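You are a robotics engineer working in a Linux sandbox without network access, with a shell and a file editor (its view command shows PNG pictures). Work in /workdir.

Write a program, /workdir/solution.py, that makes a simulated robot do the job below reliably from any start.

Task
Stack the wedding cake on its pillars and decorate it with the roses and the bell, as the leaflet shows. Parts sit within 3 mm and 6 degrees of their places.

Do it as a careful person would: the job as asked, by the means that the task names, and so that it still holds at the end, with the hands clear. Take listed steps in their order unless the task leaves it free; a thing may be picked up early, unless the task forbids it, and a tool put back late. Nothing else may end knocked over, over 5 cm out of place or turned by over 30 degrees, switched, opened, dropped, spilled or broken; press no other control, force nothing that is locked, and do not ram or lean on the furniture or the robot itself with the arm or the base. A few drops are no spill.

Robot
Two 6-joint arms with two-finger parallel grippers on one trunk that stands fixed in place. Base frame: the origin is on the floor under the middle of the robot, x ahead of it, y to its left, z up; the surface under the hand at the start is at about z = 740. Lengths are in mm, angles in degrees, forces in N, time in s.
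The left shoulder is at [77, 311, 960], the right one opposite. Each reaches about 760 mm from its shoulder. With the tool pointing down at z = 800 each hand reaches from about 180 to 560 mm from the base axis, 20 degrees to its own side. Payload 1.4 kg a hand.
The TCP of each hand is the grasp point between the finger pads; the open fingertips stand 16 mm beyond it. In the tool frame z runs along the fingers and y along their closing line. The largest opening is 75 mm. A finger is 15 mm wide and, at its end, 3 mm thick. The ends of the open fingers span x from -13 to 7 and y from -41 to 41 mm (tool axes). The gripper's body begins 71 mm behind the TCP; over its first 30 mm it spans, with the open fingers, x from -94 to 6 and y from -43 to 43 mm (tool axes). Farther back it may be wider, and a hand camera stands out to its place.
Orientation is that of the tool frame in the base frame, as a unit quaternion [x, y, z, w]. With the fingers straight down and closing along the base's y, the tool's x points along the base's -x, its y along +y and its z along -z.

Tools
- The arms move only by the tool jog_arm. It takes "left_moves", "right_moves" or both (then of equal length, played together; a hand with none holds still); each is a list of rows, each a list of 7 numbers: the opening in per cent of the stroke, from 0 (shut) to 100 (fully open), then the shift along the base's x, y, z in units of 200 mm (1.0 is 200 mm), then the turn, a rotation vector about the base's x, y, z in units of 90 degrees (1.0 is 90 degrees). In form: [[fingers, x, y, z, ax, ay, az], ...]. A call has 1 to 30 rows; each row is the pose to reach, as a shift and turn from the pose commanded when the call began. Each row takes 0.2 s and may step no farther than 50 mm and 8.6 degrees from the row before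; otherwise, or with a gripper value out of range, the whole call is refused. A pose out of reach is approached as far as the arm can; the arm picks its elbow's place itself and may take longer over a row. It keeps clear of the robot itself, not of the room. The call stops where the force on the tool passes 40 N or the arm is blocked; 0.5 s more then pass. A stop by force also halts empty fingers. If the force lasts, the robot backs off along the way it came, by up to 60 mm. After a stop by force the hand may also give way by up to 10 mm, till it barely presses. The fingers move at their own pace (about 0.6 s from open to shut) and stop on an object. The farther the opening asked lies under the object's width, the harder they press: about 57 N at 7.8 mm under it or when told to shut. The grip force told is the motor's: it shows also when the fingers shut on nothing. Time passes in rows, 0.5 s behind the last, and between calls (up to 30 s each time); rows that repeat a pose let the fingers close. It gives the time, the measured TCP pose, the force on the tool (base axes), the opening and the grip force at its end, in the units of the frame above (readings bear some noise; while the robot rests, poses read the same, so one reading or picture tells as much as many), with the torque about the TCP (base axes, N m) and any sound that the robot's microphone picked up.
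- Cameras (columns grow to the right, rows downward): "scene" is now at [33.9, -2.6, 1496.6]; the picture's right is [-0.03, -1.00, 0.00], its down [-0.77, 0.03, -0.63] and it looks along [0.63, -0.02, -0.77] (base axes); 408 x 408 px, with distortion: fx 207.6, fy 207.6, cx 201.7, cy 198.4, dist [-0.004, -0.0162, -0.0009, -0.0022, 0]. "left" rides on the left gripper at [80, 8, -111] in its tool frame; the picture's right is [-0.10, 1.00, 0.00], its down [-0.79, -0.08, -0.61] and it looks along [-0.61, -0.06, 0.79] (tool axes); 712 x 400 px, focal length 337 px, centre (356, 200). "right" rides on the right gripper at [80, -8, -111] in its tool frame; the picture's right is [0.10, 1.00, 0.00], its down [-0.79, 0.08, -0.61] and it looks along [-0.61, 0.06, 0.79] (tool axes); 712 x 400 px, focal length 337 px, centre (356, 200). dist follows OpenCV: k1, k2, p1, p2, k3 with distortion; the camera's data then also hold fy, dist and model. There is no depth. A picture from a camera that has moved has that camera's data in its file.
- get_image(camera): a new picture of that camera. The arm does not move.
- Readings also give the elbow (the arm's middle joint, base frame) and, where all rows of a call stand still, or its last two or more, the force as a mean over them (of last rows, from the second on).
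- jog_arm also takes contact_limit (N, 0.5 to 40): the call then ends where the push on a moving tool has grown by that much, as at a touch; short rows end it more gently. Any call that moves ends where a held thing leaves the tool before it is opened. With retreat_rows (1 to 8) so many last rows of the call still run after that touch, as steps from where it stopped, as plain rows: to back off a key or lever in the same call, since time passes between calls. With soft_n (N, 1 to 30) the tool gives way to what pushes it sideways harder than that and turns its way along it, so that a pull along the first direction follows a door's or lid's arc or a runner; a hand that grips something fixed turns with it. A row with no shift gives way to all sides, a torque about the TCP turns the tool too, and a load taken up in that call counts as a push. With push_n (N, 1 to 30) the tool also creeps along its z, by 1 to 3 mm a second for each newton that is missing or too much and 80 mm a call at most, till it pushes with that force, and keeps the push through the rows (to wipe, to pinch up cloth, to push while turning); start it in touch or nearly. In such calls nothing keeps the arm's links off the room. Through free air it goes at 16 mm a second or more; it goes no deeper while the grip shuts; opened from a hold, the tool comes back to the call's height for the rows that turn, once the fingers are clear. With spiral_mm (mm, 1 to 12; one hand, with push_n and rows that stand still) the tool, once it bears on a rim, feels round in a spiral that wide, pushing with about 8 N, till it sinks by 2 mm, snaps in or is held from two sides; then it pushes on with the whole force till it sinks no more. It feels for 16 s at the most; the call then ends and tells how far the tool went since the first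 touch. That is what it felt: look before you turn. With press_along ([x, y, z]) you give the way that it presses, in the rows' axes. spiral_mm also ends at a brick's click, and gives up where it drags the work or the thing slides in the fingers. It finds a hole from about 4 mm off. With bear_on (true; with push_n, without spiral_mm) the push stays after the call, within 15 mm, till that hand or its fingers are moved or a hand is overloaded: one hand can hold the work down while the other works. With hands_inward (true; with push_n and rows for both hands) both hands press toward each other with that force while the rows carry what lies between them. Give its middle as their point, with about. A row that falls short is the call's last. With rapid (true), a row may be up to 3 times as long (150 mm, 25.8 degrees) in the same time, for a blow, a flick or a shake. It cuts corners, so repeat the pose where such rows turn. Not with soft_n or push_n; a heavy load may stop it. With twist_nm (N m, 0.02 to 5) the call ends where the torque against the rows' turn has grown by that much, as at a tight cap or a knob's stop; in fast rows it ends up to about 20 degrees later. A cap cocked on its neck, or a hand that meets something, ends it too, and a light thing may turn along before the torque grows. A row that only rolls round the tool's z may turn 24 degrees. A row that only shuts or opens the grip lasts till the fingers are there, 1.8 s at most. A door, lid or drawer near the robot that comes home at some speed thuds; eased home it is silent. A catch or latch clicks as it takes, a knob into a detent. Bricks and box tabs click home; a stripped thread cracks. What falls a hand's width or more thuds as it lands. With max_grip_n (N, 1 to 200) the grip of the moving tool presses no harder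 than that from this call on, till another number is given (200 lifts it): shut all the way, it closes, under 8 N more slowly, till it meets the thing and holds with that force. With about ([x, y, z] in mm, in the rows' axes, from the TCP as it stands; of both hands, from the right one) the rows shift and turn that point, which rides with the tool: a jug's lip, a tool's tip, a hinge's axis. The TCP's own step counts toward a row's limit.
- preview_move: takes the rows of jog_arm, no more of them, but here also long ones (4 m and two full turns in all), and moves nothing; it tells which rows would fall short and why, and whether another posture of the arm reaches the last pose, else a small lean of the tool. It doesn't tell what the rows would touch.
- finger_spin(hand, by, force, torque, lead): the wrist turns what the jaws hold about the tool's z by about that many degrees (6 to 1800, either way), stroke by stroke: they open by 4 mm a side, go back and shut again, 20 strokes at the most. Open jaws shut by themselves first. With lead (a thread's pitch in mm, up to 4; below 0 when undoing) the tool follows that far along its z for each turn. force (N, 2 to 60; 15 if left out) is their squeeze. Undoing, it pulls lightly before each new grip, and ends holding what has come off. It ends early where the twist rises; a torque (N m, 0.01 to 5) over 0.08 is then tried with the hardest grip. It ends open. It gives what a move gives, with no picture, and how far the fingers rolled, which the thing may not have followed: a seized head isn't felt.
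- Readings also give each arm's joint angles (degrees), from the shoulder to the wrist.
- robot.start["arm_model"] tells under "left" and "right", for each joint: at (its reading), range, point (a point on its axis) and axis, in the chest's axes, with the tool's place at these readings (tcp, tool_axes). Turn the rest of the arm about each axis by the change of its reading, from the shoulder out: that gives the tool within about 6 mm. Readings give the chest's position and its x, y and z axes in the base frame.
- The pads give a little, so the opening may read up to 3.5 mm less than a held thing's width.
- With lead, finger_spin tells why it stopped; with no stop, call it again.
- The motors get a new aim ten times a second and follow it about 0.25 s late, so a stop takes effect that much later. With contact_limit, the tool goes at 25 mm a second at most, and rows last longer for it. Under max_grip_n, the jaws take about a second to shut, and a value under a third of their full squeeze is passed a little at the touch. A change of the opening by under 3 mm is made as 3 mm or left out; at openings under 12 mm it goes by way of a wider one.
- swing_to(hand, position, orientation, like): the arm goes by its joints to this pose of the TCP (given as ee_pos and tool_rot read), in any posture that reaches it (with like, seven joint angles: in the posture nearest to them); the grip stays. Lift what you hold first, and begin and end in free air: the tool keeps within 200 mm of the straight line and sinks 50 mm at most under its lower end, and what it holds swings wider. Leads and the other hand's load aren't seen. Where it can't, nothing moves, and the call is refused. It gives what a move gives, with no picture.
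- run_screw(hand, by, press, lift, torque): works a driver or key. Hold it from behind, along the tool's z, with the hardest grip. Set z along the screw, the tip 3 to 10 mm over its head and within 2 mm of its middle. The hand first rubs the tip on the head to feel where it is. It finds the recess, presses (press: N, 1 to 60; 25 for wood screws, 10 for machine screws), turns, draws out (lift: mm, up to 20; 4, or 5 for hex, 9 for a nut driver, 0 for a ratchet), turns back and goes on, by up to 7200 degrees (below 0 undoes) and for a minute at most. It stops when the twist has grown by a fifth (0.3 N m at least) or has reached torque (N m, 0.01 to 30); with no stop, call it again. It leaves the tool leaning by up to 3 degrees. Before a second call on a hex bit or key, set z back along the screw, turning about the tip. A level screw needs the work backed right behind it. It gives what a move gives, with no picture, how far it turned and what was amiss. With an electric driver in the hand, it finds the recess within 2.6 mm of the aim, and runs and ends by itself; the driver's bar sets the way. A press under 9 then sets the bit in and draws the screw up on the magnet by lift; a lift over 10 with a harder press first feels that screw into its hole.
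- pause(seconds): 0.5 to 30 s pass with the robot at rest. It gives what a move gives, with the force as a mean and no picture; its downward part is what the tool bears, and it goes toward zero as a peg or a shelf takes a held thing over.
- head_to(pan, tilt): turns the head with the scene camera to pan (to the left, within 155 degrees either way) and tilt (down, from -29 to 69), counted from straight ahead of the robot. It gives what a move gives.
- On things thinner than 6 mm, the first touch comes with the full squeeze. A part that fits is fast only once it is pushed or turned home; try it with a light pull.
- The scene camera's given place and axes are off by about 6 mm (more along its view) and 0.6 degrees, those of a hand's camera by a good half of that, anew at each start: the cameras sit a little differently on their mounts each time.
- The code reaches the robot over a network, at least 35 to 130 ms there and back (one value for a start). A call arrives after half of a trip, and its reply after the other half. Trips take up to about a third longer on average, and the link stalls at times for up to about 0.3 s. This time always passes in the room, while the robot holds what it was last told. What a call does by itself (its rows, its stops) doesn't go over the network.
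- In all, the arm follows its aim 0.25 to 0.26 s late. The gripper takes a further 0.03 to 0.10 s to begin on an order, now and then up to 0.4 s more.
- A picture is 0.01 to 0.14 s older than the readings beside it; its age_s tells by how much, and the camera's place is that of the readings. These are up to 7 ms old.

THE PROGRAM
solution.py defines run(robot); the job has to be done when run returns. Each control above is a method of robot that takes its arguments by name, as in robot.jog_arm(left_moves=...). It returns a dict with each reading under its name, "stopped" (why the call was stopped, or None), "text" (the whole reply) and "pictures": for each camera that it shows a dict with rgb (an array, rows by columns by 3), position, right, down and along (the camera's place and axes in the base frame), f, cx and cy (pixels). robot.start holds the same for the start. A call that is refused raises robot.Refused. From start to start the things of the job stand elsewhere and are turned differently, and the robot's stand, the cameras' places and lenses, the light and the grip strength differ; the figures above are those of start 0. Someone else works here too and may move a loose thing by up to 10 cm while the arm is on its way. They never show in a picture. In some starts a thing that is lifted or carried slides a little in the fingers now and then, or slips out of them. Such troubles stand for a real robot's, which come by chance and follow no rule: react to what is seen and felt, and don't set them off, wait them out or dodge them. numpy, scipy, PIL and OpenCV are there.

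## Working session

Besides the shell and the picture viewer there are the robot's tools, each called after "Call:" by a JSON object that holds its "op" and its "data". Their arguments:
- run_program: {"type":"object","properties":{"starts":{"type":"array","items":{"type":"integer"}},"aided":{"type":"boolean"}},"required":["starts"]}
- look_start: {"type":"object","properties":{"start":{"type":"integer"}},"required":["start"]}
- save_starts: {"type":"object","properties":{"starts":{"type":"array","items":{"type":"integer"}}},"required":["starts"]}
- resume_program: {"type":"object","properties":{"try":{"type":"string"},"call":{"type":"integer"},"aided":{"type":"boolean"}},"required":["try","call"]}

Start 0 reads:
time_s: 0.0
left_ee_pos: [268.2, 458.8, 984.6]
left_tool_rot: [-0.001, 1.0, 0.008, 0.001]
left_force: [-0.1, -0.1, 0.3]
left_moment: [0.03, -0.02, 0.05]
left_width: 75.0
left_grasp_force: 0.0
left_joint angles: [-31.8, 5.2, 0.0, 98.1, 76.2, 90.7, -31.7]
left_elbow: [97.0, 322.8, 1222.9]
right_ee_pos: [257.7, -469.9, 984.3]
right_tool_rot: [0.001, 1.0, -0.007, 0.001]
right_force: [0.0, 0.2, -0.8]
right_moment: [0.01, 0.02, -0.01]
right_width: 75.0
right_grasp_force: 0.0
right_joint angles: [-34.8, 4.5, 0.0, 98.9, 76.0, 90.6, -34.7]
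right_elbow: [93.9, -323.1, 1222.9]
chest position: [0.1, 0.0, 960.1]
chest axes: [[1.0, 0.0004, 0.0], [-0.0004, 1.0, 0.0], [0.0, 0.0, 1.0]]
head pan, tilt: [-1.9, 50.7]
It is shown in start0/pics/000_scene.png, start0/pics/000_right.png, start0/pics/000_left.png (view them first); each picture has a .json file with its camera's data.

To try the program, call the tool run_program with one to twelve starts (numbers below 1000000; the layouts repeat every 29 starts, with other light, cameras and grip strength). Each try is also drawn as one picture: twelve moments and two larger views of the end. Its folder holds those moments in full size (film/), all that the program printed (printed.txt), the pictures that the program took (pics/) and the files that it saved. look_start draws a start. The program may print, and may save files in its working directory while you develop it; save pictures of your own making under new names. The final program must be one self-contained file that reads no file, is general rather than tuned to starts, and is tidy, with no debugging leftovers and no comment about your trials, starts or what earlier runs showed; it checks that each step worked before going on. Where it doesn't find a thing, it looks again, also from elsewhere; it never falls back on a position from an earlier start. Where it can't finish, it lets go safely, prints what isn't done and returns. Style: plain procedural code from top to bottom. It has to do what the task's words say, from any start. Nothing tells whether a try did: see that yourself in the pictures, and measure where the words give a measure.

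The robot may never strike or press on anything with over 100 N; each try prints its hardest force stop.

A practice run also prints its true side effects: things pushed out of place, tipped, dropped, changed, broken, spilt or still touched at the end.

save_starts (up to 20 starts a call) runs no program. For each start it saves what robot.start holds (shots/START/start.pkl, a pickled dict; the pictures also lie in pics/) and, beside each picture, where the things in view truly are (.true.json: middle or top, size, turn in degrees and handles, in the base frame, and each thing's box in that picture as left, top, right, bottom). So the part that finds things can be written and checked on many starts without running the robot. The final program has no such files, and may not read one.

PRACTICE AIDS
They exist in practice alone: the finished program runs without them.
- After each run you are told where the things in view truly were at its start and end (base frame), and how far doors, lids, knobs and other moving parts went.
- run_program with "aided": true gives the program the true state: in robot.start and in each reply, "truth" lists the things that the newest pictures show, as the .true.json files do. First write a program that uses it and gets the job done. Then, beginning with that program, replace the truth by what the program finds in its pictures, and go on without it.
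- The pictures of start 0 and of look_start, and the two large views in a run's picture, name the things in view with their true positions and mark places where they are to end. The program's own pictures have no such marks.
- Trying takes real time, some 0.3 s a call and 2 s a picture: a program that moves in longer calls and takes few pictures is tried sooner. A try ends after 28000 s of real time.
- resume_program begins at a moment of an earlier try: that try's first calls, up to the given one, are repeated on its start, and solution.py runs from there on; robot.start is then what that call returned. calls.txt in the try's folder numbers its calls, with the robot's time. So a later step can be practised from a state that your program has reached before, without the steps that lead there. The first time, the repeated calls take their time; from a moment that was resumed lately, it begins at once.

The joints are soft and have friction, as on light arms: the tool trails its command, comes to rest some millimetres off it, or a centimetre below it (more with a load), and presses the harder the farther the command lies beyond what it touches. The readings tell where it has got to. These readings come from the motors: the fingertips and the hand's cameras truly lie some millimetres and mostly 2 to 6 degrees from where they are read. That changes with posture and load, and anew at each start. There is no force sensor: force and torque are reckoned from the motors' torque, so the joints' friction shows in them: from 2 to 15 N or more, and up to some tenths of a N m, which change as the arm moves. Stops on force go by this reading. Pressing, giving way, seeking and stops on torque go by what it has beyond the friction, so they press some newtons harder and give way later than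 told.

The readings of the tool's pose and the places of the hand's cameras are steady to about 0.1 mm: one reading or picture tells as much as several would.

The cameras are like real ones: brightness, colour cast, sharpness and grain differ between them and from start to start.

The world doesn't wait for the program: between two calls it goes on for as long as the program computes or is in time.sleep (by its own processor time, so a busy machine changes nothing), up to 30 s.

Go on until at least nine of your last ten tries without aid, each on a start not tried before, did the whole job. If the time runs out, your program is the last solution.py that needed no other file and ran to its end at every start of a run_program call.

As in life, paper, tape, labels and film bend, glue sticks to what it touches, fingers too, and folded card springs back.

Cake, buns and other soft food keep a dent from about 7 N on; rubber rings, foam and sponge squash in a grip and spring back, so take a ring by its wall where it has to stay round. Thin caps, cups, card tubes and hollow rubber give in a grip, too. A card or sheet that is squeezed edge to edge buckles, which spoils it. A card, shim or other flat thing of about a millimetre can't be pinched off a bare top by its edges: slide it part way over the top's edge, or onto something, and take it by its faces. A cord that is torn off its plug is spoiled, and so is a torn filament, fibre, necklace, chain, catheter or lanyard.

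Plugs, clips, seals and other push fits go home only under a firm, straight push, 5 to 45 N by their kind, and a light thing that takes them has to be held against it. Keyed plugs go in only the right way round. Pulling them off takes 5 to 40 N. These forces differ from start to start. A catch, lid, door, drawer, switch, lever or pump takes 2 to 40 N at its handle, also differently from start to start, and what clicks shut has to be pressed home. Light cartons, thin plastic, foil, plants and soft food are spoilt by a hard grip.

```bash
cd /workdir && ls -laR . | head -60 && cat start0/pics/*.json
```

```text
.:
total 16
drwxr-xr-x  4 agent agent 4096 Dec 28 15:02 .
drwxr-xr-x 22 root  root  4096 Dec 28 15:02 ..
drwxr-xr-x  2 agent agent 4096 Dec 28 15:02 pics
drwxr-xr-x  3 agent agent 4096 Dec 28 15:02 start0

./pics:
total 8
drwxr-xr-x 2 agent agent 4096 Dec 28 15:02 .
drwxr-xr-x 4 agent agent 4096 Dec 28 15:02 ..

./start0:
total 12
drwxr-xr-x 3 agent agent 4096 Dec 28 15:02 .
drwxr-xr-x 4 agent agent 4096 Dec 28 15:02 ..
drwxr-xr-x 2 agent agent 4096 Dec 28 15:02 pics

./start0/pics:
total 844
drwxr-xr-x 2 agent agent   4096 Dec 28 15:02 .
drwxr-xr-x 3 agent agent   4096 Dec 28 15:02 ..
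-rw-r--r-- 1 agent agent    195 Jan  1  1970 000_left.json
-rw-r--r-- 1 agent agent 283861 Jan  1  1970 000_left.png
-rw-r--r-- 1 agent agent    198 Jan  1  1970 000_right.json
-rw-r--r-- 1 agent agent 309479 Jan  1  1970 000_right.png
-rw-r--r-- 1 agent agent    275 Jan  1  1970 000_scene.json
-rw-r--r-- 1 agent agent 241886 Jan  1  1970 000_scene.png
{"position": [188.1, 465.8, 1095.5], "right": [0.0965, 0.9953, 0.0163], "down": [0.7865, -0.0862, 0.6115], "along": [0.61, -0.0462, -0.7911], "f": 336.7, "cx": 356.0, "cy": 200.0, "age_s": 0.047}{"position": [177.0, -475.6, 1095.5], "right": [-0.0956, 0.9953, -0.0135], "down": [0.7864, 0.0839, 0.6121], "along": [0.6103, 0.0479, -0.7907], "f": 336.7, "cx": 356.0, "cy": 200.0, "age_s": 0.025}{"position": [33.9, -2.6, 1496.6], "right": [-0.0329, -0.9995, 0.0], "down": [-0.7737, 0.0254, -0.6331], "along": [0.6327, -0.0208, -0.7741], "f": 207.6, "cx": 201.7, "cy": 198.4, "fy": 207.6, "dist": [-0.004, -0.0162, -0.0009, -0.0022, 0], "model": "radial", "age_s": 0.036}
```

View /workdir/start0/pics/000_scene.png

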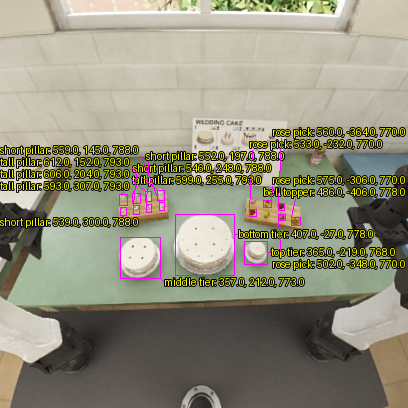

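View /workdir/start0/pics/000_right.png

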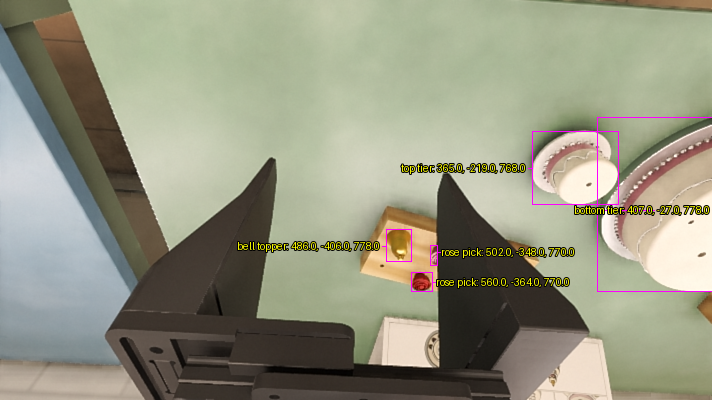

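View /workdir/start0/pics/000_left.png

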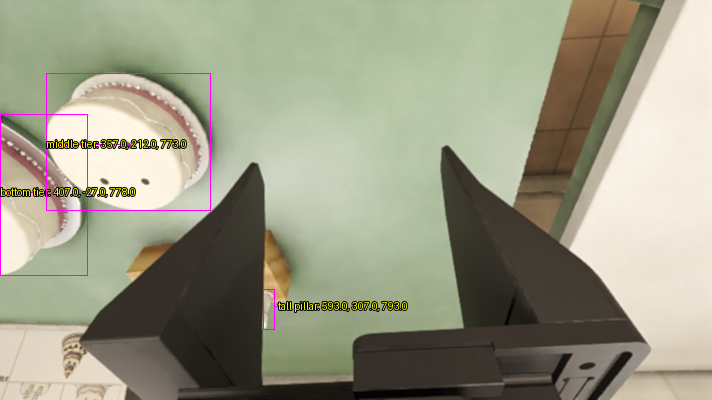

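Call:
{"op": "save_starts", "data": {"starts": [0,1,2,3,4,5,6,7,8,9,10,11,12,13,14,15,16,17,18,19]}}

```text
shots/0: start.pkl, pics/000_scene.true.json, pics/000_right.true.json, pics/000_left.true.json
shots/1: start.pkl, pics/000_scene.true.json, pics/000_right.true.json, pics/000_left.true.json
shots/2: start.pkl, pics/000_scene.true.json, pics/000_right.true.json, pics/000_left.true.json
shots/3: start.pkl, pics/000_scene.true.json, pics/000_right.true.json, pics/000_left.true.json
shots/4: start.pkl, pics/000_scene.true.json, pics/000_right.true.json, pics/000_left.true.json
shots/5: start.pkl, pics/000_scene.true.json, pics/000_right.true.json, pics/000_left.true.json
shots/6: start.pkl, pics/000_scene.true.json, pics/000_right.true.json, pics/000_left.true.json
shots/7: start.pkl, pics/000_scene.true.json, pics/000_right.true.json, pics/000_left.true.json
shots/8: start.pkl, pics/000_scene.true.json, pics/000_right.true.json, pics/000_left.true.json
shots/9: start.pkl, pics/000_scene.true.json, pics/000_right.true.json, pics/000_left.true.json
shots/10: start.pkl, pics/000_scene.true.json, pics/000_right.true.json, pics/000_left.true.json
shots/11: start.pkl, pics/000_scene.true.json, pics/000_right.true.json, pics/000_left.true.json
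shots/12: start.pkl, pics/000_scene.true.json, pics/000_right.true.json, pics/000_left.true.json
shots/13: start.pkl, pics/000_scene.true.json, pics/000_right.true.json, pics/000_left.true.json
shots/14: start.pkl, pics/000_scene.true.json, pics/000_right.true.json, pics/000_left.true.json
shots/15: start.pkl, pics/000_scene.true.json, pics/000_right.true.json, pics/000_left.true.json
shots/16: start.pkl, pics/000_scene.true.json, pics/000_right.true.json, pics/000_left.true.json
shots/17: start.pkl, pics/000_scene.true.json, pics/000_right.true.json, pics/000_left.true.json
shots/18: start.pkl, pics/000_scene.true.json, pics/000_right.true.json, pics/000_left.true.json
shots/19: start.pkl, pics/000_scene.true.json, pics/000_right.true.json, pics/000_left.true.json
```

Call:
{"op": "look_start", "data": {"start": 1}}

```text
time_s: 0.0
left_ee_pos: [264.0, 457.1, 985.6]
left_tool_rot: [-0.002, 1.0, 0.007, 0.002]
left_force: [0.5, -0.2, -1.3]
left_moment: [0.01, 0.0, -0.01]
left_width: 75.1
left_grasp_force: 0.1
left_joint angles: [-32.0, 4.1, 0.0, 99.0, 76.2, 90.6, -31.9]
left_elbow: [92.8, 320.9, 1223.2]
right_ee_pos: [260.0, -468.2, 984.9]
right_tool_rot: [0.002, 1.0, -0.009, 0.001]
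right_force: [0.4, -0.2, 0.1]
right_moment: [-0.02, -0.02, 0.01]
right_width: 75.1
right_grasp_force: 0.2
right_joint angles: [-34.2, 4.7, 0.0, 98.6, 76.1, 90.8, -34.0]
right_elbow: [95.0, -323.0, 1223.0]
chest position: [0.1, 0.1, 960.1]
chest axes: [[1.0, 0.0004, 0.0], [-0.0004, 1.0, 0.0], [0.0, 0.0, 1.0]]
head pan, tilt: [-3.5, 51.9]
pictures: runs/002_start1/pics/000_scene.png, runs/002_start1/pics/000_right.png, runs/002_start1/pics/000_left.png
```

```bash
cd /workdir && ls -R shots/0 runs; cat shots/0/pics/000_scene.true.json; echo; python3 -c "
import pickle
d=pickle.load(open('shots/0/start.pkl','rb'))
for k,v in d.items():
    if k=='pictures':
        for c,p in v.items(): print(c,{a:(b if a!='rgb' else b.shape) for a,b in p.items()})
    else: print(k,':',v)
"; nproc; free -g; python3 -V; pip list 2>/dev/null
```

```text
runs:
002_start1

runs/002_start1:
pics

runs/002_start1/pics:
000_left.json
000_left.png
000_right.json
000_right.png
000_scene.json
000_scene.png

shots/0:
pics
start.pkl

shots/0/pics:
000_left.json
000_left.png
000_left.true.json
000_right.json
000_right.png
000_right.true.json
000_scene.json
000_scene.png
000_scene.true.json
{"time_s": 0.0, "things": [{"name": "bottom tier", "centre": [407.0, -27.0, 778.0], "size": [236.0, 236.0, 77.0], "yaw": -91.0, "tilt": 0, "foot_top_z": [740.0, 817.0], "box": [175, 214, 234, 275]}, {"name": "middle tier", "centre": [357.0, 212.0, 773.0], "size": [144.0, 144.0, 66.0], "yaw": -93.0, "tilt": 0, "foot_top_z": [740.0, 806.0], "box": [120, 237, 160, 278]}, {"name": "top tier", "centre": [365.0, -219.0, 768.0], "size": [84.0, 84.0, 56.0], "yaw": -110.0, "tilt": 0, "foot_top_z": [740.0, 796.0], "box": [244, 241, 267, 264]}, {"name": "bell topper", "centre": [486.0, -406.0, 778.0], "size": [34.0, 34.0, 61.0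], "yaw": -105.0, "tilt": 0, "foot_top_z": [748.0, 809.0], "box": [291, 217, 300, 225]}, {"name": "tall pillar", "centre": [593.0, 307.0, 793.0], "size": [20.0, 19.0, 94.0], "yaw": -83.0, "tilt": 0, "foot_top_z": [746.0, 840.0], "box": [119, 194, 127, 205]}, {"name": "short pillar", "centre": [539.0, 300.0, 788.0], "size": [20.0, 19.0, 63.0], "yaw": -83.0, "tilt": 0, "foot_top_z": [757.0, 820.0], "box": [120, 207, 126, 215]}, {"name": "tall pillar", "centre": [599.0, 255.0, 793.0], "size": [20.0, 19.0, 94.0], "yaw": -83.0, "tilt": 0, "foot_top_z": [746.0, 840.0], "box": [132, 193, 140, 203]}, {"name": "short pillar", "centre": [546.0, 248.0, 788.0], "size": [20.0, 19.0, 63.0], "yaw": -83.0, "tilt": 0, "foot_top_z": [757.0, 820.0], "box": [133, 205, 139, 214]}, {"name": "tall pillar", "centre": [606.0, 204.0, 793.0], "size": [20.0, 19.0, 94.0], "yaw": -83.0, "tilt": 0, "foot_top_z": [746.0, 840.0], "box": [145, 191, 151, 201]}, {"name": "short pillar", "centre": [552.0, 197.0, 788.0], "size": [20.0, 19.0, 63.0], "yaw": -83.0, "tilt": 0, "foot_top_z": [757.0, 820.0], "box": [146, 204, 151, 212]}, {"name": "tall pillar", "centre": [612.0, 152.0, 793.0], "size": [20.0, 19.0, 94.0], "yaw": -83.0, "tilt": 0, "foot_top_z": [746.0, 840.0], "box": [157, 190, 164, 200]}, {"name": "short pillar", "centre": [559.0, 145.0, 788.0], "size": [20.0, 19.0, 63.0], "yaw": -83.0, "tilt": 0, "foot_top_z": [757.0, 820.0], "box": [159, 202, 164, 210]}, {"name": "rose pick", "centre": [575.0, -306.0, 770.0], "size": [29.0, 29.0, 45.0], "yaw": -105.0, "tilt": 0, "foot_top_z": [748.0, 793.0], "box": [263, 200, 271, 207]}, {"name": "rose pick", "centre": [502.0, -348.0, 770.0], "size": [29.0, 29.0, 45.0], "yaw": -105.0, "tilt": 0, "foot_top_z": [748.0, 793.0], "box": [278, 214, 285, 220]}, {"name":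 "rose pick", "centre": [533.0, -232.0, 770.0], "size": [29.0, 29.0, 45.0], "yaw": -105.0, "tilt": 0, "foot_top_z": [748.0, 793.0], "box": [249, 209, 256, 216]}, {"name": "rose pick", "centre": [560.0, -364.0, 770.0], "size": [29.0, 29.0, 45.0], "yaw": -105.0, "tilt": 0, "foot_top_z": [748.0, 793.0], "box": [278, 203, 284, 210]}]}
stopped : None
text : time_s: 0.0
left_ee_pos: [268.2, 458.8, 984.6]
left_tool_rot: [-0.001, 1.0, 0.008, 0.001]
left_force: [-0.1, -0.1, 0.3]
left_moment: [0.03, -0.02, 0.05]
left_width: 75.0
left_grasp_force: 0.0
left_joint angles: [-31.8, 5.2, 0.0, 98.1, 76.2, 90.7, -31.7]
left_elbow: [97.0, 322.8, 1222.9]
right_ee_pos: [257.7, -469.9, 984.3]
right_tool_rot: [0.001, 1.0, -0.007, 0.001]
right_force: [0.0, 0.2, -0.8]
right_moment: [0.01, 0.02, -0.01]
right_width: 75.0
right_grasp_force: 0.0
right_joint angles: [-34.8, 4.5, 0.0, 98.9, 76.0, 90.6, -34.7]
right_elbow: [93.9, -323.1, 1222.9]
chest position: [0.1, 0.0, 960.1]
chest axes: [[1.0, 0.0004, 0.0], [-0.0004, 1.0, 0.0], [0.0, 0.0, 1.0]]
head pan, tilt: [-1.9, 50.7]
time_s : 0.0
left_ee_pos : [268.2, 458.8, 984.6]
left_tool_rot : [-0.001, 1.0, 0.008, 0.001]
left_force : [-0.1, -0.1, 0.3]
left_moment : [0.03, -0.02, 0.05]
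left_width : 75.0
left_grasp_force : 0.0
left_joint angles : [-31.8, 5.2, 0.0, 98.1, 76.2, 90.7, -31.7]
left_elbow : [97.0, 322.8, 1222.9]
right_ee_pos : [257.7, -469.9, 984.3]
right_tool_rot : [0.001, 1.0, -0.007, 0.001]
right_force : [0.0, 0.2, -0.8]
right_moment : [0.01, 0.02, -0.01]
right_width : 75.0
right_grasp_force : 0.0
right_joint angles : [-34.8, 4.5, 0.0, 98.9, 76.0, 90.6, -34.7]
right_elbow : [93.9, -323.1, 1222.9]
chest position : [0.1, 0.0, 960.1]
chest axes : [[1.0, 0.0004, 0.0], [-0.0004, 1.0, 0.0], [0.0, 0.0, 1.0]]
head pan, tilt : [-1.9, 50.7]
scene {'position': array([  33.9,   -2.6, 1496.6]), 'right': array([-0.0329, -0.9995,  0.    ]), 'down': array([-0.7737,  0.0254, -0.6331]), 'along': array([ 0.6327, -0.0208, -0.7741]), 'f': 207.6, 'cx': 201.7, 'cy': 198.4, 'fy': 207.6, 'dist': array([-0.004 , -0.0162, -0.0009, -0.0022,  0.    ]), 'model': 'radial', 'age_s': 0.036, 'rgb': (408, 408, 3)}
right {'position': array([ 177. , -475.6, 1095.5]), 'right': array([-0.0956,  0.9953, -0.0135]), 'down': array([0.7864, 0.0839, 0.6121]), 'along': array([ 0.6103,  0.0479, -0.7907]), 'f': 336.7, 'cx': 356.0, 'cy': 200.0, 'age_s': 0.025, 'rgb': (400, 712, 3)}
left {'position': array([ 188.1,  465.8, 1095.5]), 'right': array([0.0965, 0.9953, 0.0163]), 'down': array([ 0.7865, -0.0862,  0.6115]), 'along': array([ 0.61  , -0.0462, -0.7911]), 'f': 336.7, 'cx': 356.0, 'cy': 200.0, 'age_s': 0.047, 'rgb': (400, 712, 3)}
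arm_model : {'left': {'at': [-31.8, 5.15, 0.0, 98.13, 76.18, 90.72, -31.74], 'range': [[-148.0, 173.0], [-88.0, 118.0], [0.0, 0.0], [2.0, 175.0], [-88.0, 88.0], [2.0, 178.0], [-118.0, 118.0]], 'point': [[60.0, 300.0, -40.9], [77.0, 310.5, 0.0], [77.0, 310.5, 0.0], [97.2, 323.0, 262.9], [311.5, 455.9, 265.0], [345.7, 477.1, 191.4], [312.2, 456.9, 155.8]], 'axis': [[0.0, 0.0, -1.0], [-0.527, 0.8499, 0.0], [0.0, 0.0, 0.0], [-0.527, 0.8499, 0.0], [-0.527, 0.8499, 0.0], [0.8499, 0.5269, 0.0094], [-0.0014, -0.0157, 0.9999]], 'slides': [False, False, False, False, False, False, False], 'tcp': [268.3, 458.9, 24.7], 'tool_axes': [[-1.0, -0.001, -0.0014], [-0.001, 0.9999, 0.0157], [0.0014, 0.0157, -0.9999]]}, 'right': {'at': [-34.79, 4.51, 0.0, 98.92, 76.02, 90.62, -34.68], 'range': [[-148.0, 173.0], [-88.0, 118.0], [0.0, 0.0], [2.0, 175.0], [-88.0, 88.0], [2.0, 178.0], [-118.0, 118.0]], 'point': [[60.0, -300.0, -40.9], [76.4, -311.4, 0.0], [76.4, -311.4, 0.0], [93.5, -323.2, 263.2], [300.7, -467.1, 264.6], [333.7, -490.1, 191.0], [301.3, -468.1, 155.3]], 'axis': [[0.0, 0.0, 1.0], [0.5705, 0.8213, 0.0], [0.0, 0.0, 0.0], [0.5705, 0.8213, 0.0], [0.5705, 0.8213, 0.0], [-0.8213, 0.5705, -0.0096], [0.0017, -0.0143, -0.9999]], 'slides': [False, False, False, False, False, False, False], 'tcp': [257.5, -469.9, 24.3], 'tool_axes': [[-1.0, 0.0019, -0.0017], [0.0019, 0.9999, -0.0143], [0.0017, -0.0143, -0.9999]]}}
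2
               total        used        free      shared  buff/cache   available
Mem:               3           0           3           0           0           3
Swap:              0           0           0
Python 3.13.15
```

View /workdir/runs/002_start1/pics/000_scene.png

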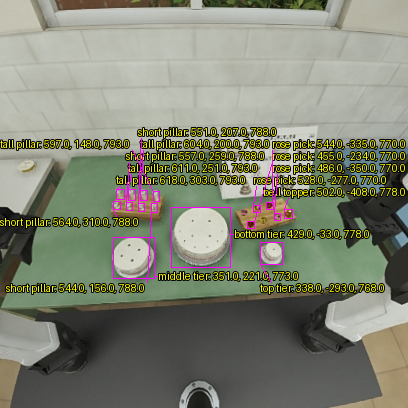

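```bash
cd /workdir && mkdir -p tmp && python3 -c "
import pickle,json,numpy as np,cv2
from PIL import Image
ims=[]
for s in range(20):
    d=pickle.load(open(f'shots/{s}/start.pkl','rb'))
    ims.append(d['pictures']['scene']['rgb'][80:330,30:380])
    t=json.load(open(f'shots/{s}/pics/000_scene.true.json'))['things']
    print(s,d['head pan, tilt'],len(t), d['pictures']['scene']['position'])
    for x in t: print('   ',x['name'],x['centre'],x['size'],x['yaw'],x['foot_top_z']) if (s<4 or 'tier' in x['name']) else None
rows=[np.hstack(ims[i*4:i*4+4]) for i in range(5)]
Image.fromarray(np.vstack(rows)).save('tmp/all.png')
d=pickle.load(open('shots/0/start.pkl','rb'))
Image.fromarray(cv2.resize(d['pictures']['scene']['rgb'][100:300,90:340],None,fx=5,fy=5,interpolation=cv2.INTER_CUBIC)).save('tmp/s0.png')
"
```

```text
0 [-1.9, 50.7] 16 [  33.9   -2.6 1496.6]
    bottom tier [407.0, -27.0, 778.0] [236.0, 236.0, 77.0] -91.0 [740.0, 817.0]
    middle tier [357.0, 212.0, 773.0] [144.0, 144.0, 66.0] -93.0 [740.0, 806.0]
    top tier [365.0, -219.0, 768.0] [84.0, 84.0, 56.0] -110.0 [740.0, 796.0]
    bell topper [486.0, -406.0, 778.0] [34.0, 34.0, 61.0] -105.0 [748.0, 809.0]
    tall pillar [593.0, 307.0, 793.0] [20.0, 19.0, 94.0] -83.0 [746.0, 840.0]
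    short pillar [539.0, 300.0, 788.0] [20.0, 19.0, 63.0] -83.0 [757.0, 820.0]
    tall pillar [599.0, 255.0, 793.0] [20.0, 19.0, 94.0] -83.0 [746.0, 840.0]
    short pillar [546.0, 248.0, 788.0] [20.0, 19.0, 63.0] -83.0 [757.0, 820.0]
    tall pillar [606.0, 204.0, 793.0] [20.0, 19.0, 94.0] -83.0 [746.0, 840.0]
    short pillar [552.0, 197.0, 788.0] [20.0, 19.0, 63.0] -83.0 [757.0, 820.0]
    tall pillar [612.0, 152.0, 793.0] [20.0, 19.0, 94.0] -83.0 [746.0, 840.0]
    short pillar [559.0, 145.0, 788.0] [20.0, 19.0, 63.0] -83.0 [757.0, 820.0]
    rose pick [575.0, -306.0, 770.0] [29.0, 29.0, 45.0] -105.0 [748.0, 793.0]
    rose pick [502.0, -348.0, 770.0] [29.0, 29.0, 45.0] -105.0 [748.0, 793.0]
    rose pick [533.0, -232.0, 770.0] [29.0, 29.0, 45.0] -105.0 [748.0, 793.0]
    rose pick [560.0, -364.0, 770.0] [29.0, 29.0, 45.0] -105.0 [748.0, 793.0]
1 [-3.5, 51.9] 16 [  32.6   -4.8 1495. ]
    bottom tier [429.0, -33.0, 778.0] [236.0, 236.0, 77.0] -94.0 [740.0, 817.0]
    middle tier [351.0, 221.0, 773.0] [144.0, 144.0, 66.0] -116.0 [740.0, 806.0]
    top tier [338.0, -293.0, 768.0] [84.0, 84.0, 56.0] -72.0 [740.0, 796.0]
    bell topper [502.0, -408.0, 778.0] [34.0, 34.0, 61.0] -75.0 [748.0, 809.0]
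    tall pillar [618.0, 303.0, 793.0] [20.0, 19.0, 94.0] -98.0 [746.0, 840.0]
    short pillar [564.0, 310.0, 788.0] [20.0, 19.0, 63.0] -98.0 [757.0, 820.0]
    tall pillar [611.0, 251.0, 793.0] [20.0, 19.0, 94.0] -98.0 [746.0, 840.0]
    short pillar [557.0, 259.0, 788.0] [20.0, 19.0, 63.0] -98.0 [757.0, 820.0]
    tall pillar [604.0, 200.0, 793.0] [20.0, 19.0, 94.0] -98.0 [746.0, 840.0]
    short pillar [551.0, 207.0, 788.0] [20.0, 19.0, 63.0] -98.0 [757.0, 820.0]
    tall pillar [597.0, 148.0, 793.0] [20.0, 19.0, 94.0] -98.0 [746.0, 840.0]
    short pillar [544.0, 156.0, 788.0] [20.0, 19.0, 63.0] -98.0 [757.0, 820.0]
    rose pick [528.0, -277.0, 770.0] [29.0, 29.0, 45.0] -75.0 [748.0, 793.0]
    rose pick [486.0, -350.0, 770.0] [29.0, 29.0, 45.0] -75.0 [748.0, 793.0]
    rose pick [455.0, -234.0, 770.0] [29.0, 29.0, 45.0] -75.0 [748.0, 793.0]
    rose pick [544.0, -335.0, 770.0] [29.0, 29.0, 45.0] -75.0 [748.0, 793.0]
2 [-1.2, 55.9] 16 [  28.5   -1.5 1489.7]
    bottom tier [386.0, -53.0, 778.0] [236.0, 236.0, 77.0] -96.0 [740.0, 817.0]
    middle tier [417.0, 221.0, 773.0] [144.0, 144.0, 66.0] -66.0 [740.0, 806.0]
    top tier [300.0, -270.0, 768.0] [84.0, 84.0, 56.0] -53.0 [740.0, 796.0]
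    bell topper [466.0, -411.0, 778.0] [34.0, 34.0, 61.0] -91.0 [748.0, 809.0]
    tall pillar [631.0, 276.0, 793.0] [20.0, 19.0, 94.0] -88.0 [746.0, 840.0]
    short pillar [577.0, 274.0, 788.0] [20.0, 19.0, 63.0] -88.0 [757.0, 820.0]
    tall pillar [632.0, 224.0, 793.0] [20.0, 19.0, 94.0] -88.0 [746.0, 840.0]
    short pillar [578.0, 222.0, 788.0] [20.0, 19.0, 63.0] -88.0 [757.0, 820.0]
    tall pillar [633.0, 172.0, 793.0] [20.0, 19.0, 94.0] -88.0 [746.0, 840.0]
    short pillar [579.0, 170.0, 788.0] [20.0, 19.0, 63.0] -88.0 [757.0, 820.0]
    tall pillar [635.0, 120.0, 793.0] [20.0, 19.0, 94.0] -88.0 [746.0, 840.0]
    short pillar [581.0, 118.0, 788.0] [20.0, 19.0, 63.0] -88.0 [757.0, 820.0]
    rose pick [468.0, -351.0, 770.0] [29.0, 29.0, 45.0] -91.0 [748.0, 793.0]
    rose pick [528.0, -352.0, 770.0] [29.0, 29.0, 45.0] -91.0 [748.0, 793.0]
    rose pick [530.0, -232.0, 770.0] [29.0, 29.0, 45.0] -91.0 [748.0, 793.0]
    rose pick [469.0, -291.0, 770.0] [29.0, 29.0, 45.0] -91.0 [748.0, 793.0]
3 [-1.4, 56.3] 16 [  28.    -1.8 1489.1]
    bottom tier [409.0, -49.0, 778.0] [236.0, 236.0, 77.0] -83.0 [740.0, 817.0]
    middle tier [334.0, 208.0, 773.0] [144.0, 144.0, 66.0] -83.0 [740.0, 806.0]
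    top tier [331.0, -278.0, 768.0] [84.0, 84.0, 56.0] -78.0 [740.0, 796.0]
    bell topper [463.0, -401.0, 778.0] [34.0, 34.0, 61.0] -110.0 [748.0, 809.0]
    tall pillar [559.0, 290.0, 793.0] [20.0, 19.0, 94.0] -97.0 [746.0, 840.0]
    short pillar [506.0, 296.0, 788.0] [20.0, 19.0, 63.0] -97.0 [757.0, 820.0]
    tall pillar [552.0, 238.0, 793.0] [20.0, 19.0, 94.0] -97.0 [746.0, 840.0]
    short pillar [499.0, 245.0, 788.0] [20.0, 19.0, 63.0] -97.0 [757.0, 820.0]
    tall pillar [546.0, 186.0, 793.0] [20.0, 19.0, 94.0] -97.0 [746.0, 840.0]
    short pillar [492.0, 193.0, 788.0] [20.0, 19.0, 63.0] -97.0 [757.0, 820.0]
    tall pillar [539.0, 135.0, 793.0] [20.0, 19.0, 94.0] -97.0 [746.0, 840.0]
    short pillar [486.0, 142.0, 788.0] [20.0, 19.0, 63.0] -97.0 [757.0, 820.0]
    rose pick [484.0, -345.0, 770.0] [29.0, 29.0, 45.0] -110.0 [748.0, 793.0]
    rose pick [540.0, -365.0, 770.0] [29.0, 29.0, 45.0] -110.0 [748.0, 793.0]
    rose pick [505.0, -288.0, 770.0] [29.0, 29.0, 45.0] -110.0 [748.0, 793.0]
    rose rack [522.0, -327.0, 755.0] [230.0, 110.0, 30.0] -110.0 [740.0, 770.0]
4 [-8.0, 50.6] 16 [  33.3  -11.2 1496.8]
    bottom tier [469.0, -54.0, 778.0] [236.0, 236.0, 77.0] -102.0 [740.0, 817.0]
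    middle tier [364.0, 216.0, 773.0] [144.0, 144.0, 66.0] -78.0 [740.0, 806.0]
    top tier [339.0, -287.0, 768.0] [84.0, 84.0, 56.0] -91.0 [740.0, 796.0]
5 [-10.2, 56.2] 16 [  26.9  -13.2 1489.2]
    bottom tier [386.0, -51.0, 778.0] [236.0, 236.0, 77.0] -79.0 [740.0, 817.0]
    middle tier [430.0, 194.0, 773.0] [144.0, 144.0, 66.0] -81.0 [740.0, 806.0]
    top tier [307.0, -264.0, 768.0] [84.0, 84.0, 56.0] -79.0 [740.0, 796.0]
6 [-4.5, 59.8] 16 [  23.7   -5.5 1484.7]
    bottom tier [387.0, -44.0, 778.0] [236.0, 236.0, 77.0] -98.0 [740.0, 817.0]
    middle tier [428.0, 225.0, 773.0] [144.0, 144.0, 66.0] -65.0 [740.0, 806.0]
    top tier [348.0, -274.0, 768.0] [84.0, 84.0, 56.0] -73.0 [740.0, 796.0]
7 [2.5, 53.5] 16 [  31.     3.4 1492.8]
    bottom tier [416.0, -47.0, 778.0] [236.0, 236.0, 77.0] -84.0 [740.0, 817.0]
    middle tier [335.0, 222.0, 773.0] [144.0, 144.0, 66.0] -100.0 [740.0, 806.0]
    top tier [339.0, -253.0, 768.0] [84.0, 84.0, 56.0] -117.0 [740.0, 796.0]
8 [-6.2, 62.1] 16 [  20.6   -7.2 1482. ]
    bottom tier [432.0, -62.0, 778.0] [236.0, 236.0, 77.0] -93.0 [740.0, 817.0]
    middle tier [344.0, 213.0, 773.0] [144.0, 144.0, 66.0] -120.0 [740.0, 806.0]
    top tier [322.0, -265.0, 768.0] [84.0, 84.0, 56.0] -113.0 [740.0, 796.0]
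9 [-7.4, 58.0] 16 [  25.4   -9.2 1486.9]
    bottom tier [393.0, -56.0, 778.0] [236.0, 236.0, 77.0] -100.0 [740.0, 817.0]
    middle tier [347.0, 203.0, 773.0] [144.0, 144.0, 66.0] -85.0 [740.0, 806.0]
    top tier [353.0, -261.0, 768.0] [84.0, 84.0, 56.0] -86.0 [740.0, 796.0]
10 [-3.3, 56.9] 16 [  27.2   -4.2 1488.4]
    bottom tier [463.0, -36.0, 778.0] [236.0, 236.0, 77.0] -88.0 [740.0, 817.0]
    middle tier [338.0, 216.0, 773.0] [144.0, 144.0, 66.0] -103.0 [740.0, 806.0]
    top tier [387.0, -247.0, 768.0] [84.0, 84.0, 56.0] -92.0 [740.0, 796.0]
11 [-6.7, 63.7] 16 [  18.5   -7.5 1480.2]
    bottom tier [467.0, -54.0, 778.0] [236.0, 236.0, 77.0] -90.0 [740.0, 817.0]
    middle tier [308.0, 188.0, 773.0] [144.0, 144.0, 66.0] -101.0 [740.0, 806.0]
    top tier [296.0, -276.0, 768.0] [84.0, 84.0, 56.0] -91.0 [740.0, 796.0]
12 [-1.0, 59.3] 16 [ 2.4400e+01 -1.2000e+00  1.4853e+03]
    bottom tier [430.0, -57.0, 778.0] [236.0, 236.0, 77.0] -84.0 [740.0, 817.0]
    middle tier [365.0, 235.0, 773.0] [144.0, 144.0, 66.0] -77.0 [740.0, 806.0]
    top tier [296.0, -253.0, 768.0] [84.0, 84.0, 56.0] -89.0 [740.0, 796.0]
13 [-3.4, 55.0] 16 [  29.4   -4.5 1490.9]
    bottom tier [471.0, -42.0, 778.0] [236.0, 236.0, 77.0] -93.0 [740.0, 817.0]
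    middle tier [331.0, 224.0, 773.0] [144.0, 144.0, 66.0] -94.0 [740.0, 806.0]
    top tier [381.0, -277.0, 768.0] [84.0, 84.0, 56.0] -88.0 [740.0, 796.0]
14 [-5.3, 57.2] 16 [  26.6   -6.7 1488. ]
    bottom tier [453.0, -48.0, 778.0] [236.0, 236.0, 77.0] -92.0 [740.0, 817.0]
    middle tier [325.0, 207.0, 773.0] [144.0, 144.0, 66.0] -88.0 [740.0, 806.0]
    top tier [311.0, -254.0, 768.0] [84.0, 84.0, 56.0] -76.0 [740.0, 796.0]
15 [-10.3, 59.2] 16 [  23.4  -12.6 1485.5]
    bottom tier [431.0, -65.0, 778.0] [236.0, 236.0, 77.0] -85.0 [740.0, 817.0]
    middle tier [402.0, 202.0, 773.0] [144.0, 144.0, 66.0] -84.0 [740.0, 806.0]
    top tier [308.0, -282.0, 768.0] [84.0, 84.0, 56.0] -108.0 [740.0, 796.0]
16 [-1.4, 62.2] 16 [  20.8   -1.6 1481.9]
    bottom tier [446.0, -67.0, 778.0] [236.0, 236.0, 77.0] -94.0 [740.0, 817.0]
    middle tier [320.0, 223.0, 773.0] [144.0, 144.0, 66.0] -102.0 [740.0, 806.0]
    top tier [317.0, -266.0, 768.0] [84.0, 84.0, 56.0] -105.0 [740.0, 796.0]
17 [-9.3, 57.6] 16 [  25.5  -11.8 1487.4]
    bottom tier [471.0, -52.0, 778.0] [236.0, 236.0, 77.0] -103.0 [740.0, 817.0]
    middle tier [398.0, 191.0, 773.0] [144.0, 144.0, 66.0] -91.0 [740.0, 806.0]
    top tier [313.0, -268.0, 768.0] [84.0, 84.0, 56.0] -93.0 [740.0, 796.0]
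18 [-2.1, 55.7] 16 [  28.5   -2.7 1489.9]
    bottom tier [394.0, -63.0, 778.0] [236.0, 236.0, 77.0] -91.0 [740.0, 817.0]
    middle tier [342.0, 216.0, 773.0] [144.0, 144.0, 66.0] -57.0 [740.0, 806.0]
    top tier [340.0, -280.0, 768.0] [84.0, 84.0, 56.0] -106.0 [740.0, 796.0]
19 [-5.2, 67.2] 16 [  14.    -5.5 1476.4]
    bottom tier [390.0, -66.0, 778.0] [236.0, 236.0, 77.0] -95.0 [740.0, 817.0]
    middle tier [392.0, 200.0, 773.0] [144.0, 144.0, 66.0] -95.0 [740.0, 806.0]
    top tier [304.0, -280.0, 768.0] [84.0, 84.0, 56.0] -65.0 [740.0, 796.0]
```

View /workdir/tmp/all.png

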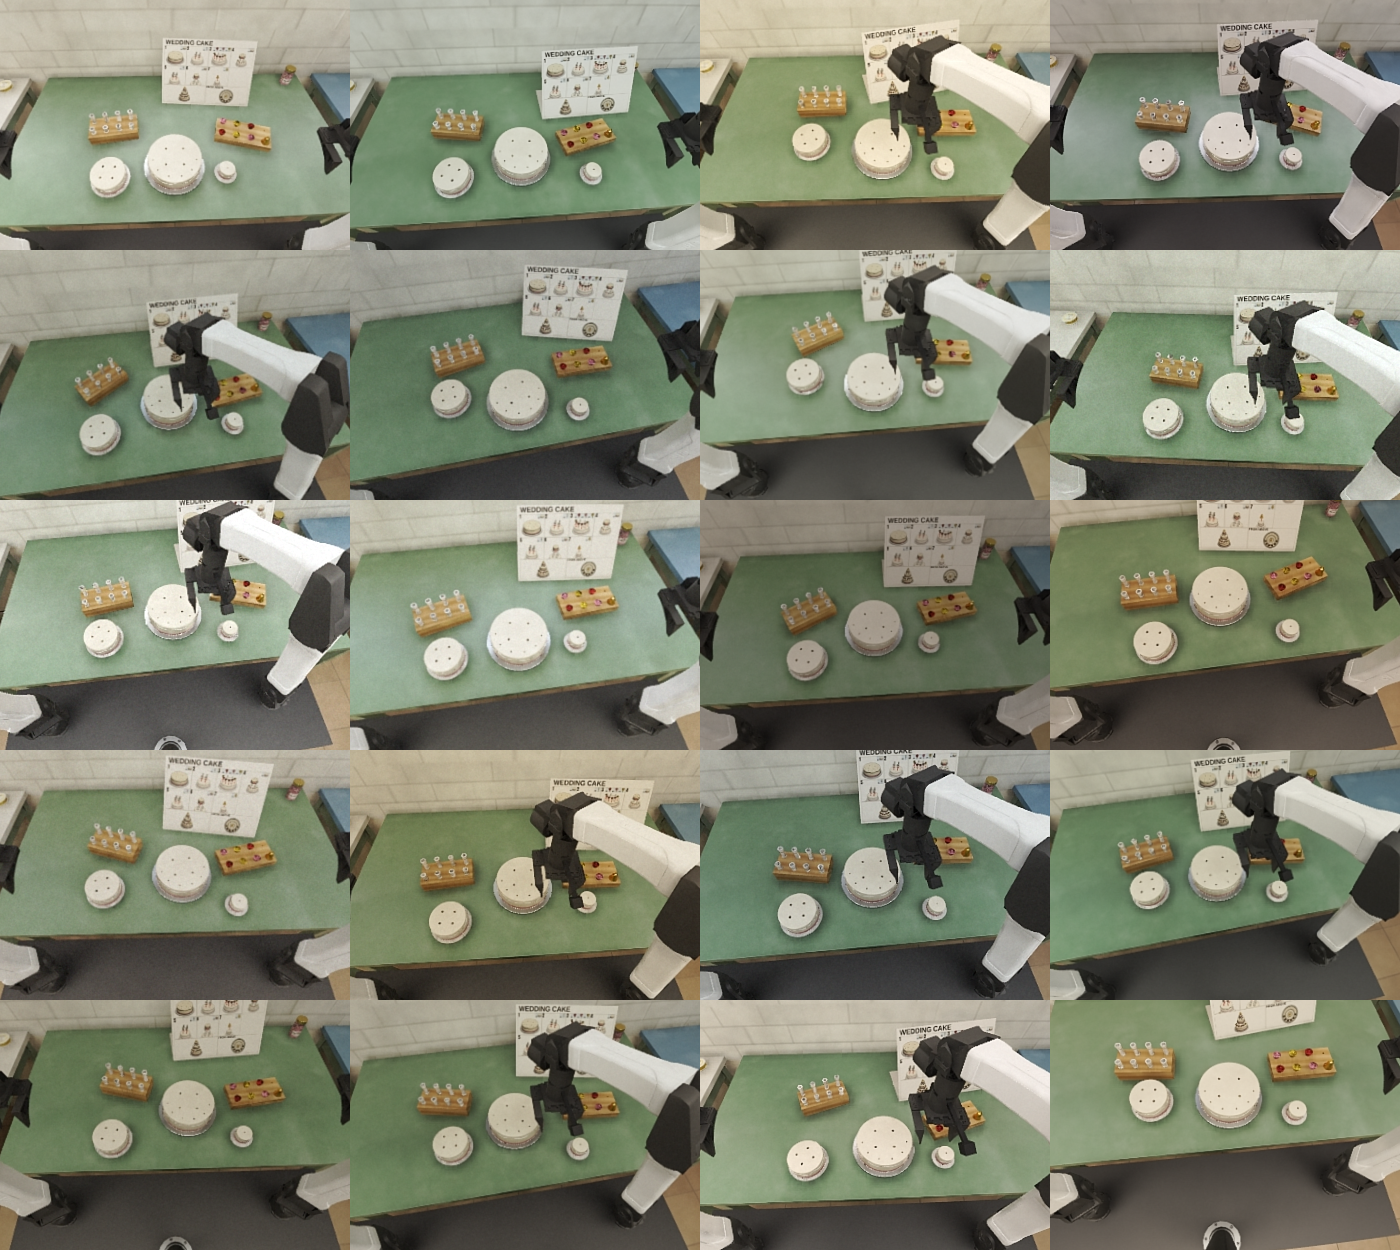

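View /workdir/tmp/s0.png

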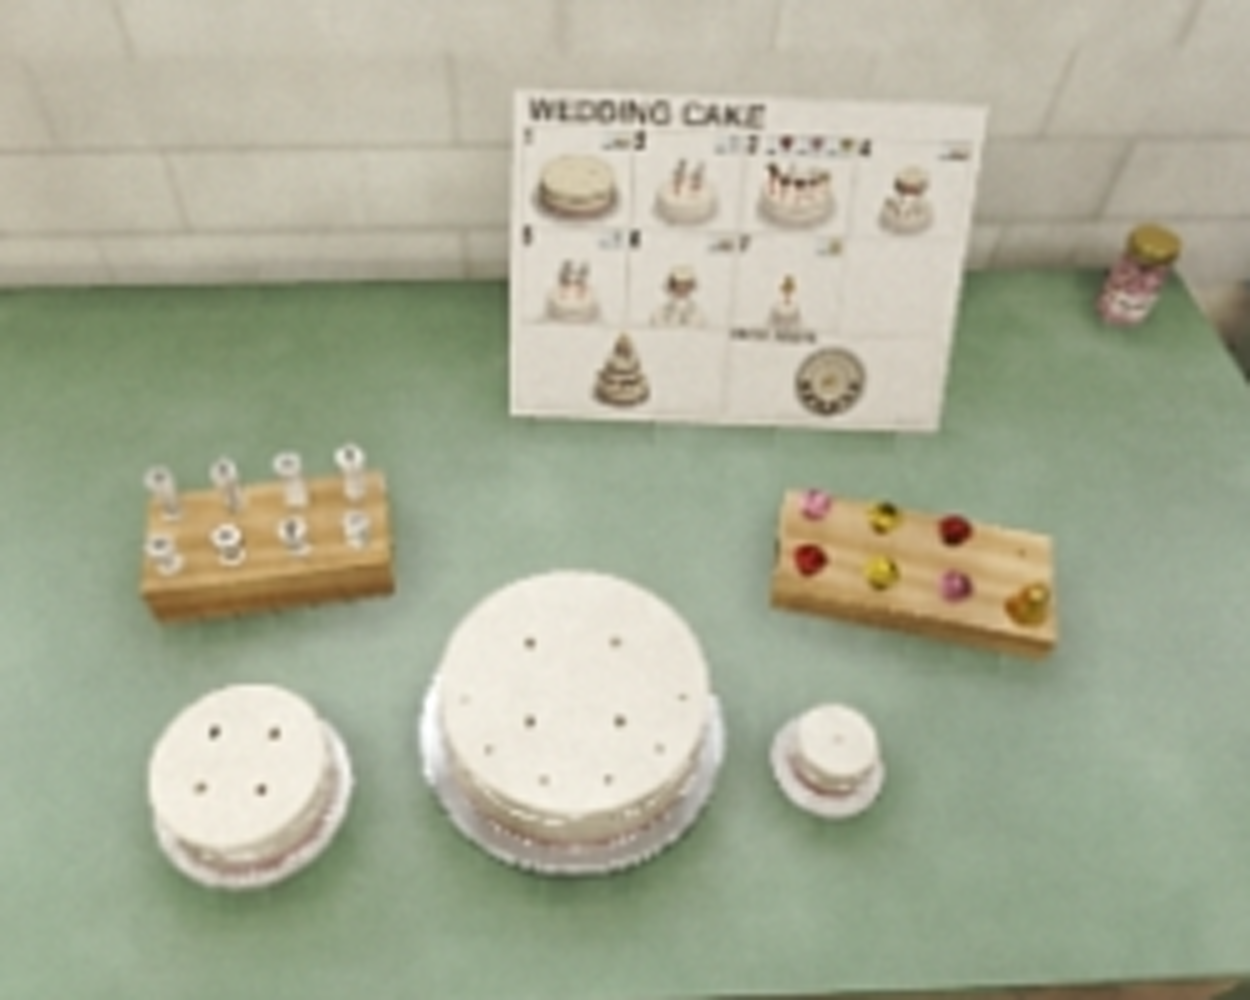

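```bash
cd /workdir && mkdir -p dev && cat > dev/lib0.py <<'EOF'
import numpy as np, cv2, json
from scipy.spatial.transform import Rotation as Rot
DOWN = Rot.from_quat([0,1,0,0])
S = {}
def init(robot):
    S['robot']=robot; S['last']=robot.start
    for h in ('left','right'):
        S[h]=dict(p=np.array(robot.start[h+'_ee_pos'],float), r=Rot.from_quat(robot.start[h+'_tool_rot']), g=100.)
def pose(h):
    l=S['last']; return np.array(l[h+'_ee_pos'],float), Rot.from_quat(l[h+'_tool_rot'])
def orient(yaw=0,pitch=0,roll=0):
    return Rot.from_euler('z',yaw,degrees=True)*Rot.from_euler('y',-pitch,degrees=True)*Rot.from_euler('x',roll,degrees=True)*DOWN
def go(h,p=None,r=None,g=None,step=35,astep=7,hold=1,**kw):
    c=S[h]
    p=c['p'] if p is None else np.array(p,float); r=c['r'] if r is None else r
    if g is not None: c['g']=g
    while True:
        d=p-c['p']; w=(r*c['r'].inv()).as_rotvec(degrees=True)
        n=int(max(1,np.ceil(np.linalg.norm(d)/step),np.ceil(np.linalg.norm(w)/astep)))
        m=min(n,30-hold)
        rows=[[c['g'],*(d*i/n/200),*(w*i/n/90)] for i in range(1,m+1)]
        if m==n: rows+=[rows[-1]]*hold
        res=S['robot'].jog_arm(**{h+'_moves':[[float(x) for x in q] for q in rows]},**kw)
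        S['last']=res
        c['p']=c['p']+d*m/n; c['r']=Rot.from_rotvec(w*m/n,degrees=True)*c['r']
        if res['stopped']: print('STOPPED',res['stopped']); break
        if m==n: break
    mp,mr=pose(h)
    print(h,'cmd',p.round(1),'err',(mp-p).round(1),'rot err',(mr*r.inv()).as_rotvec(degrees=True).round(2),'F',res[h+'_force'],'w',res[h+'_width'],'J',res[h+'_joint angles'], 't',res['time_s'])
    return res
def pic(cam):
    res=S['robot'].get_image(camera=cam); return res
EOF
cat dev/lib0.py > solution.py; cat >> solution.py <<'EOF'
def run(robot):
    init(robot)
    print([k for k in robot.start])
    print(json.dumps(robot.start.get('truth'))[:3000])
    r=go('right',[480,-200,1000],orient(0,30))
    print(r['text']); print(r['pictures'].keys())
    r=pic('right'); print(r['text'])
    print(json.dumps(r.get('truth'))[:3000])
    go('right',[600,-200,920],orient(0,30)); pic('right')
    go('right',[600,-200,880],orient(0,50)); pic('right')
    go('right',[660,-120,900],orient(0,40)); pic('right')
    go('right',[660,-250,900],orient(0,40)); pic('right')
    go('right',[520,-300,900],orient(0,0)); pic('right')
    go('right',[500,-300,830],orient(0,0)); pic('right')
    go('right',[400,-220,850],orient(0,0)); pic('right')
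    go('right',[400,-220,900],orient(0,0));
    go('right',[440,-30,900],orient(0,0)); pic('right')
    go('right',[400,-300,950],orient(0,0));
    go('left',[560,230,900],orient(0,0)); pic('left')
    go('left',[480,230,870],orient(0,30)); pic('left')
    go('left',[380,210,870],orient(0,0)); pic('left')
    go('left',[300,400,870],orient(0,0));
    go('left',[360,340,790],orient(-90,30)); pic('left')
    pic('scene')
EOF
```

```text
(no output)
```

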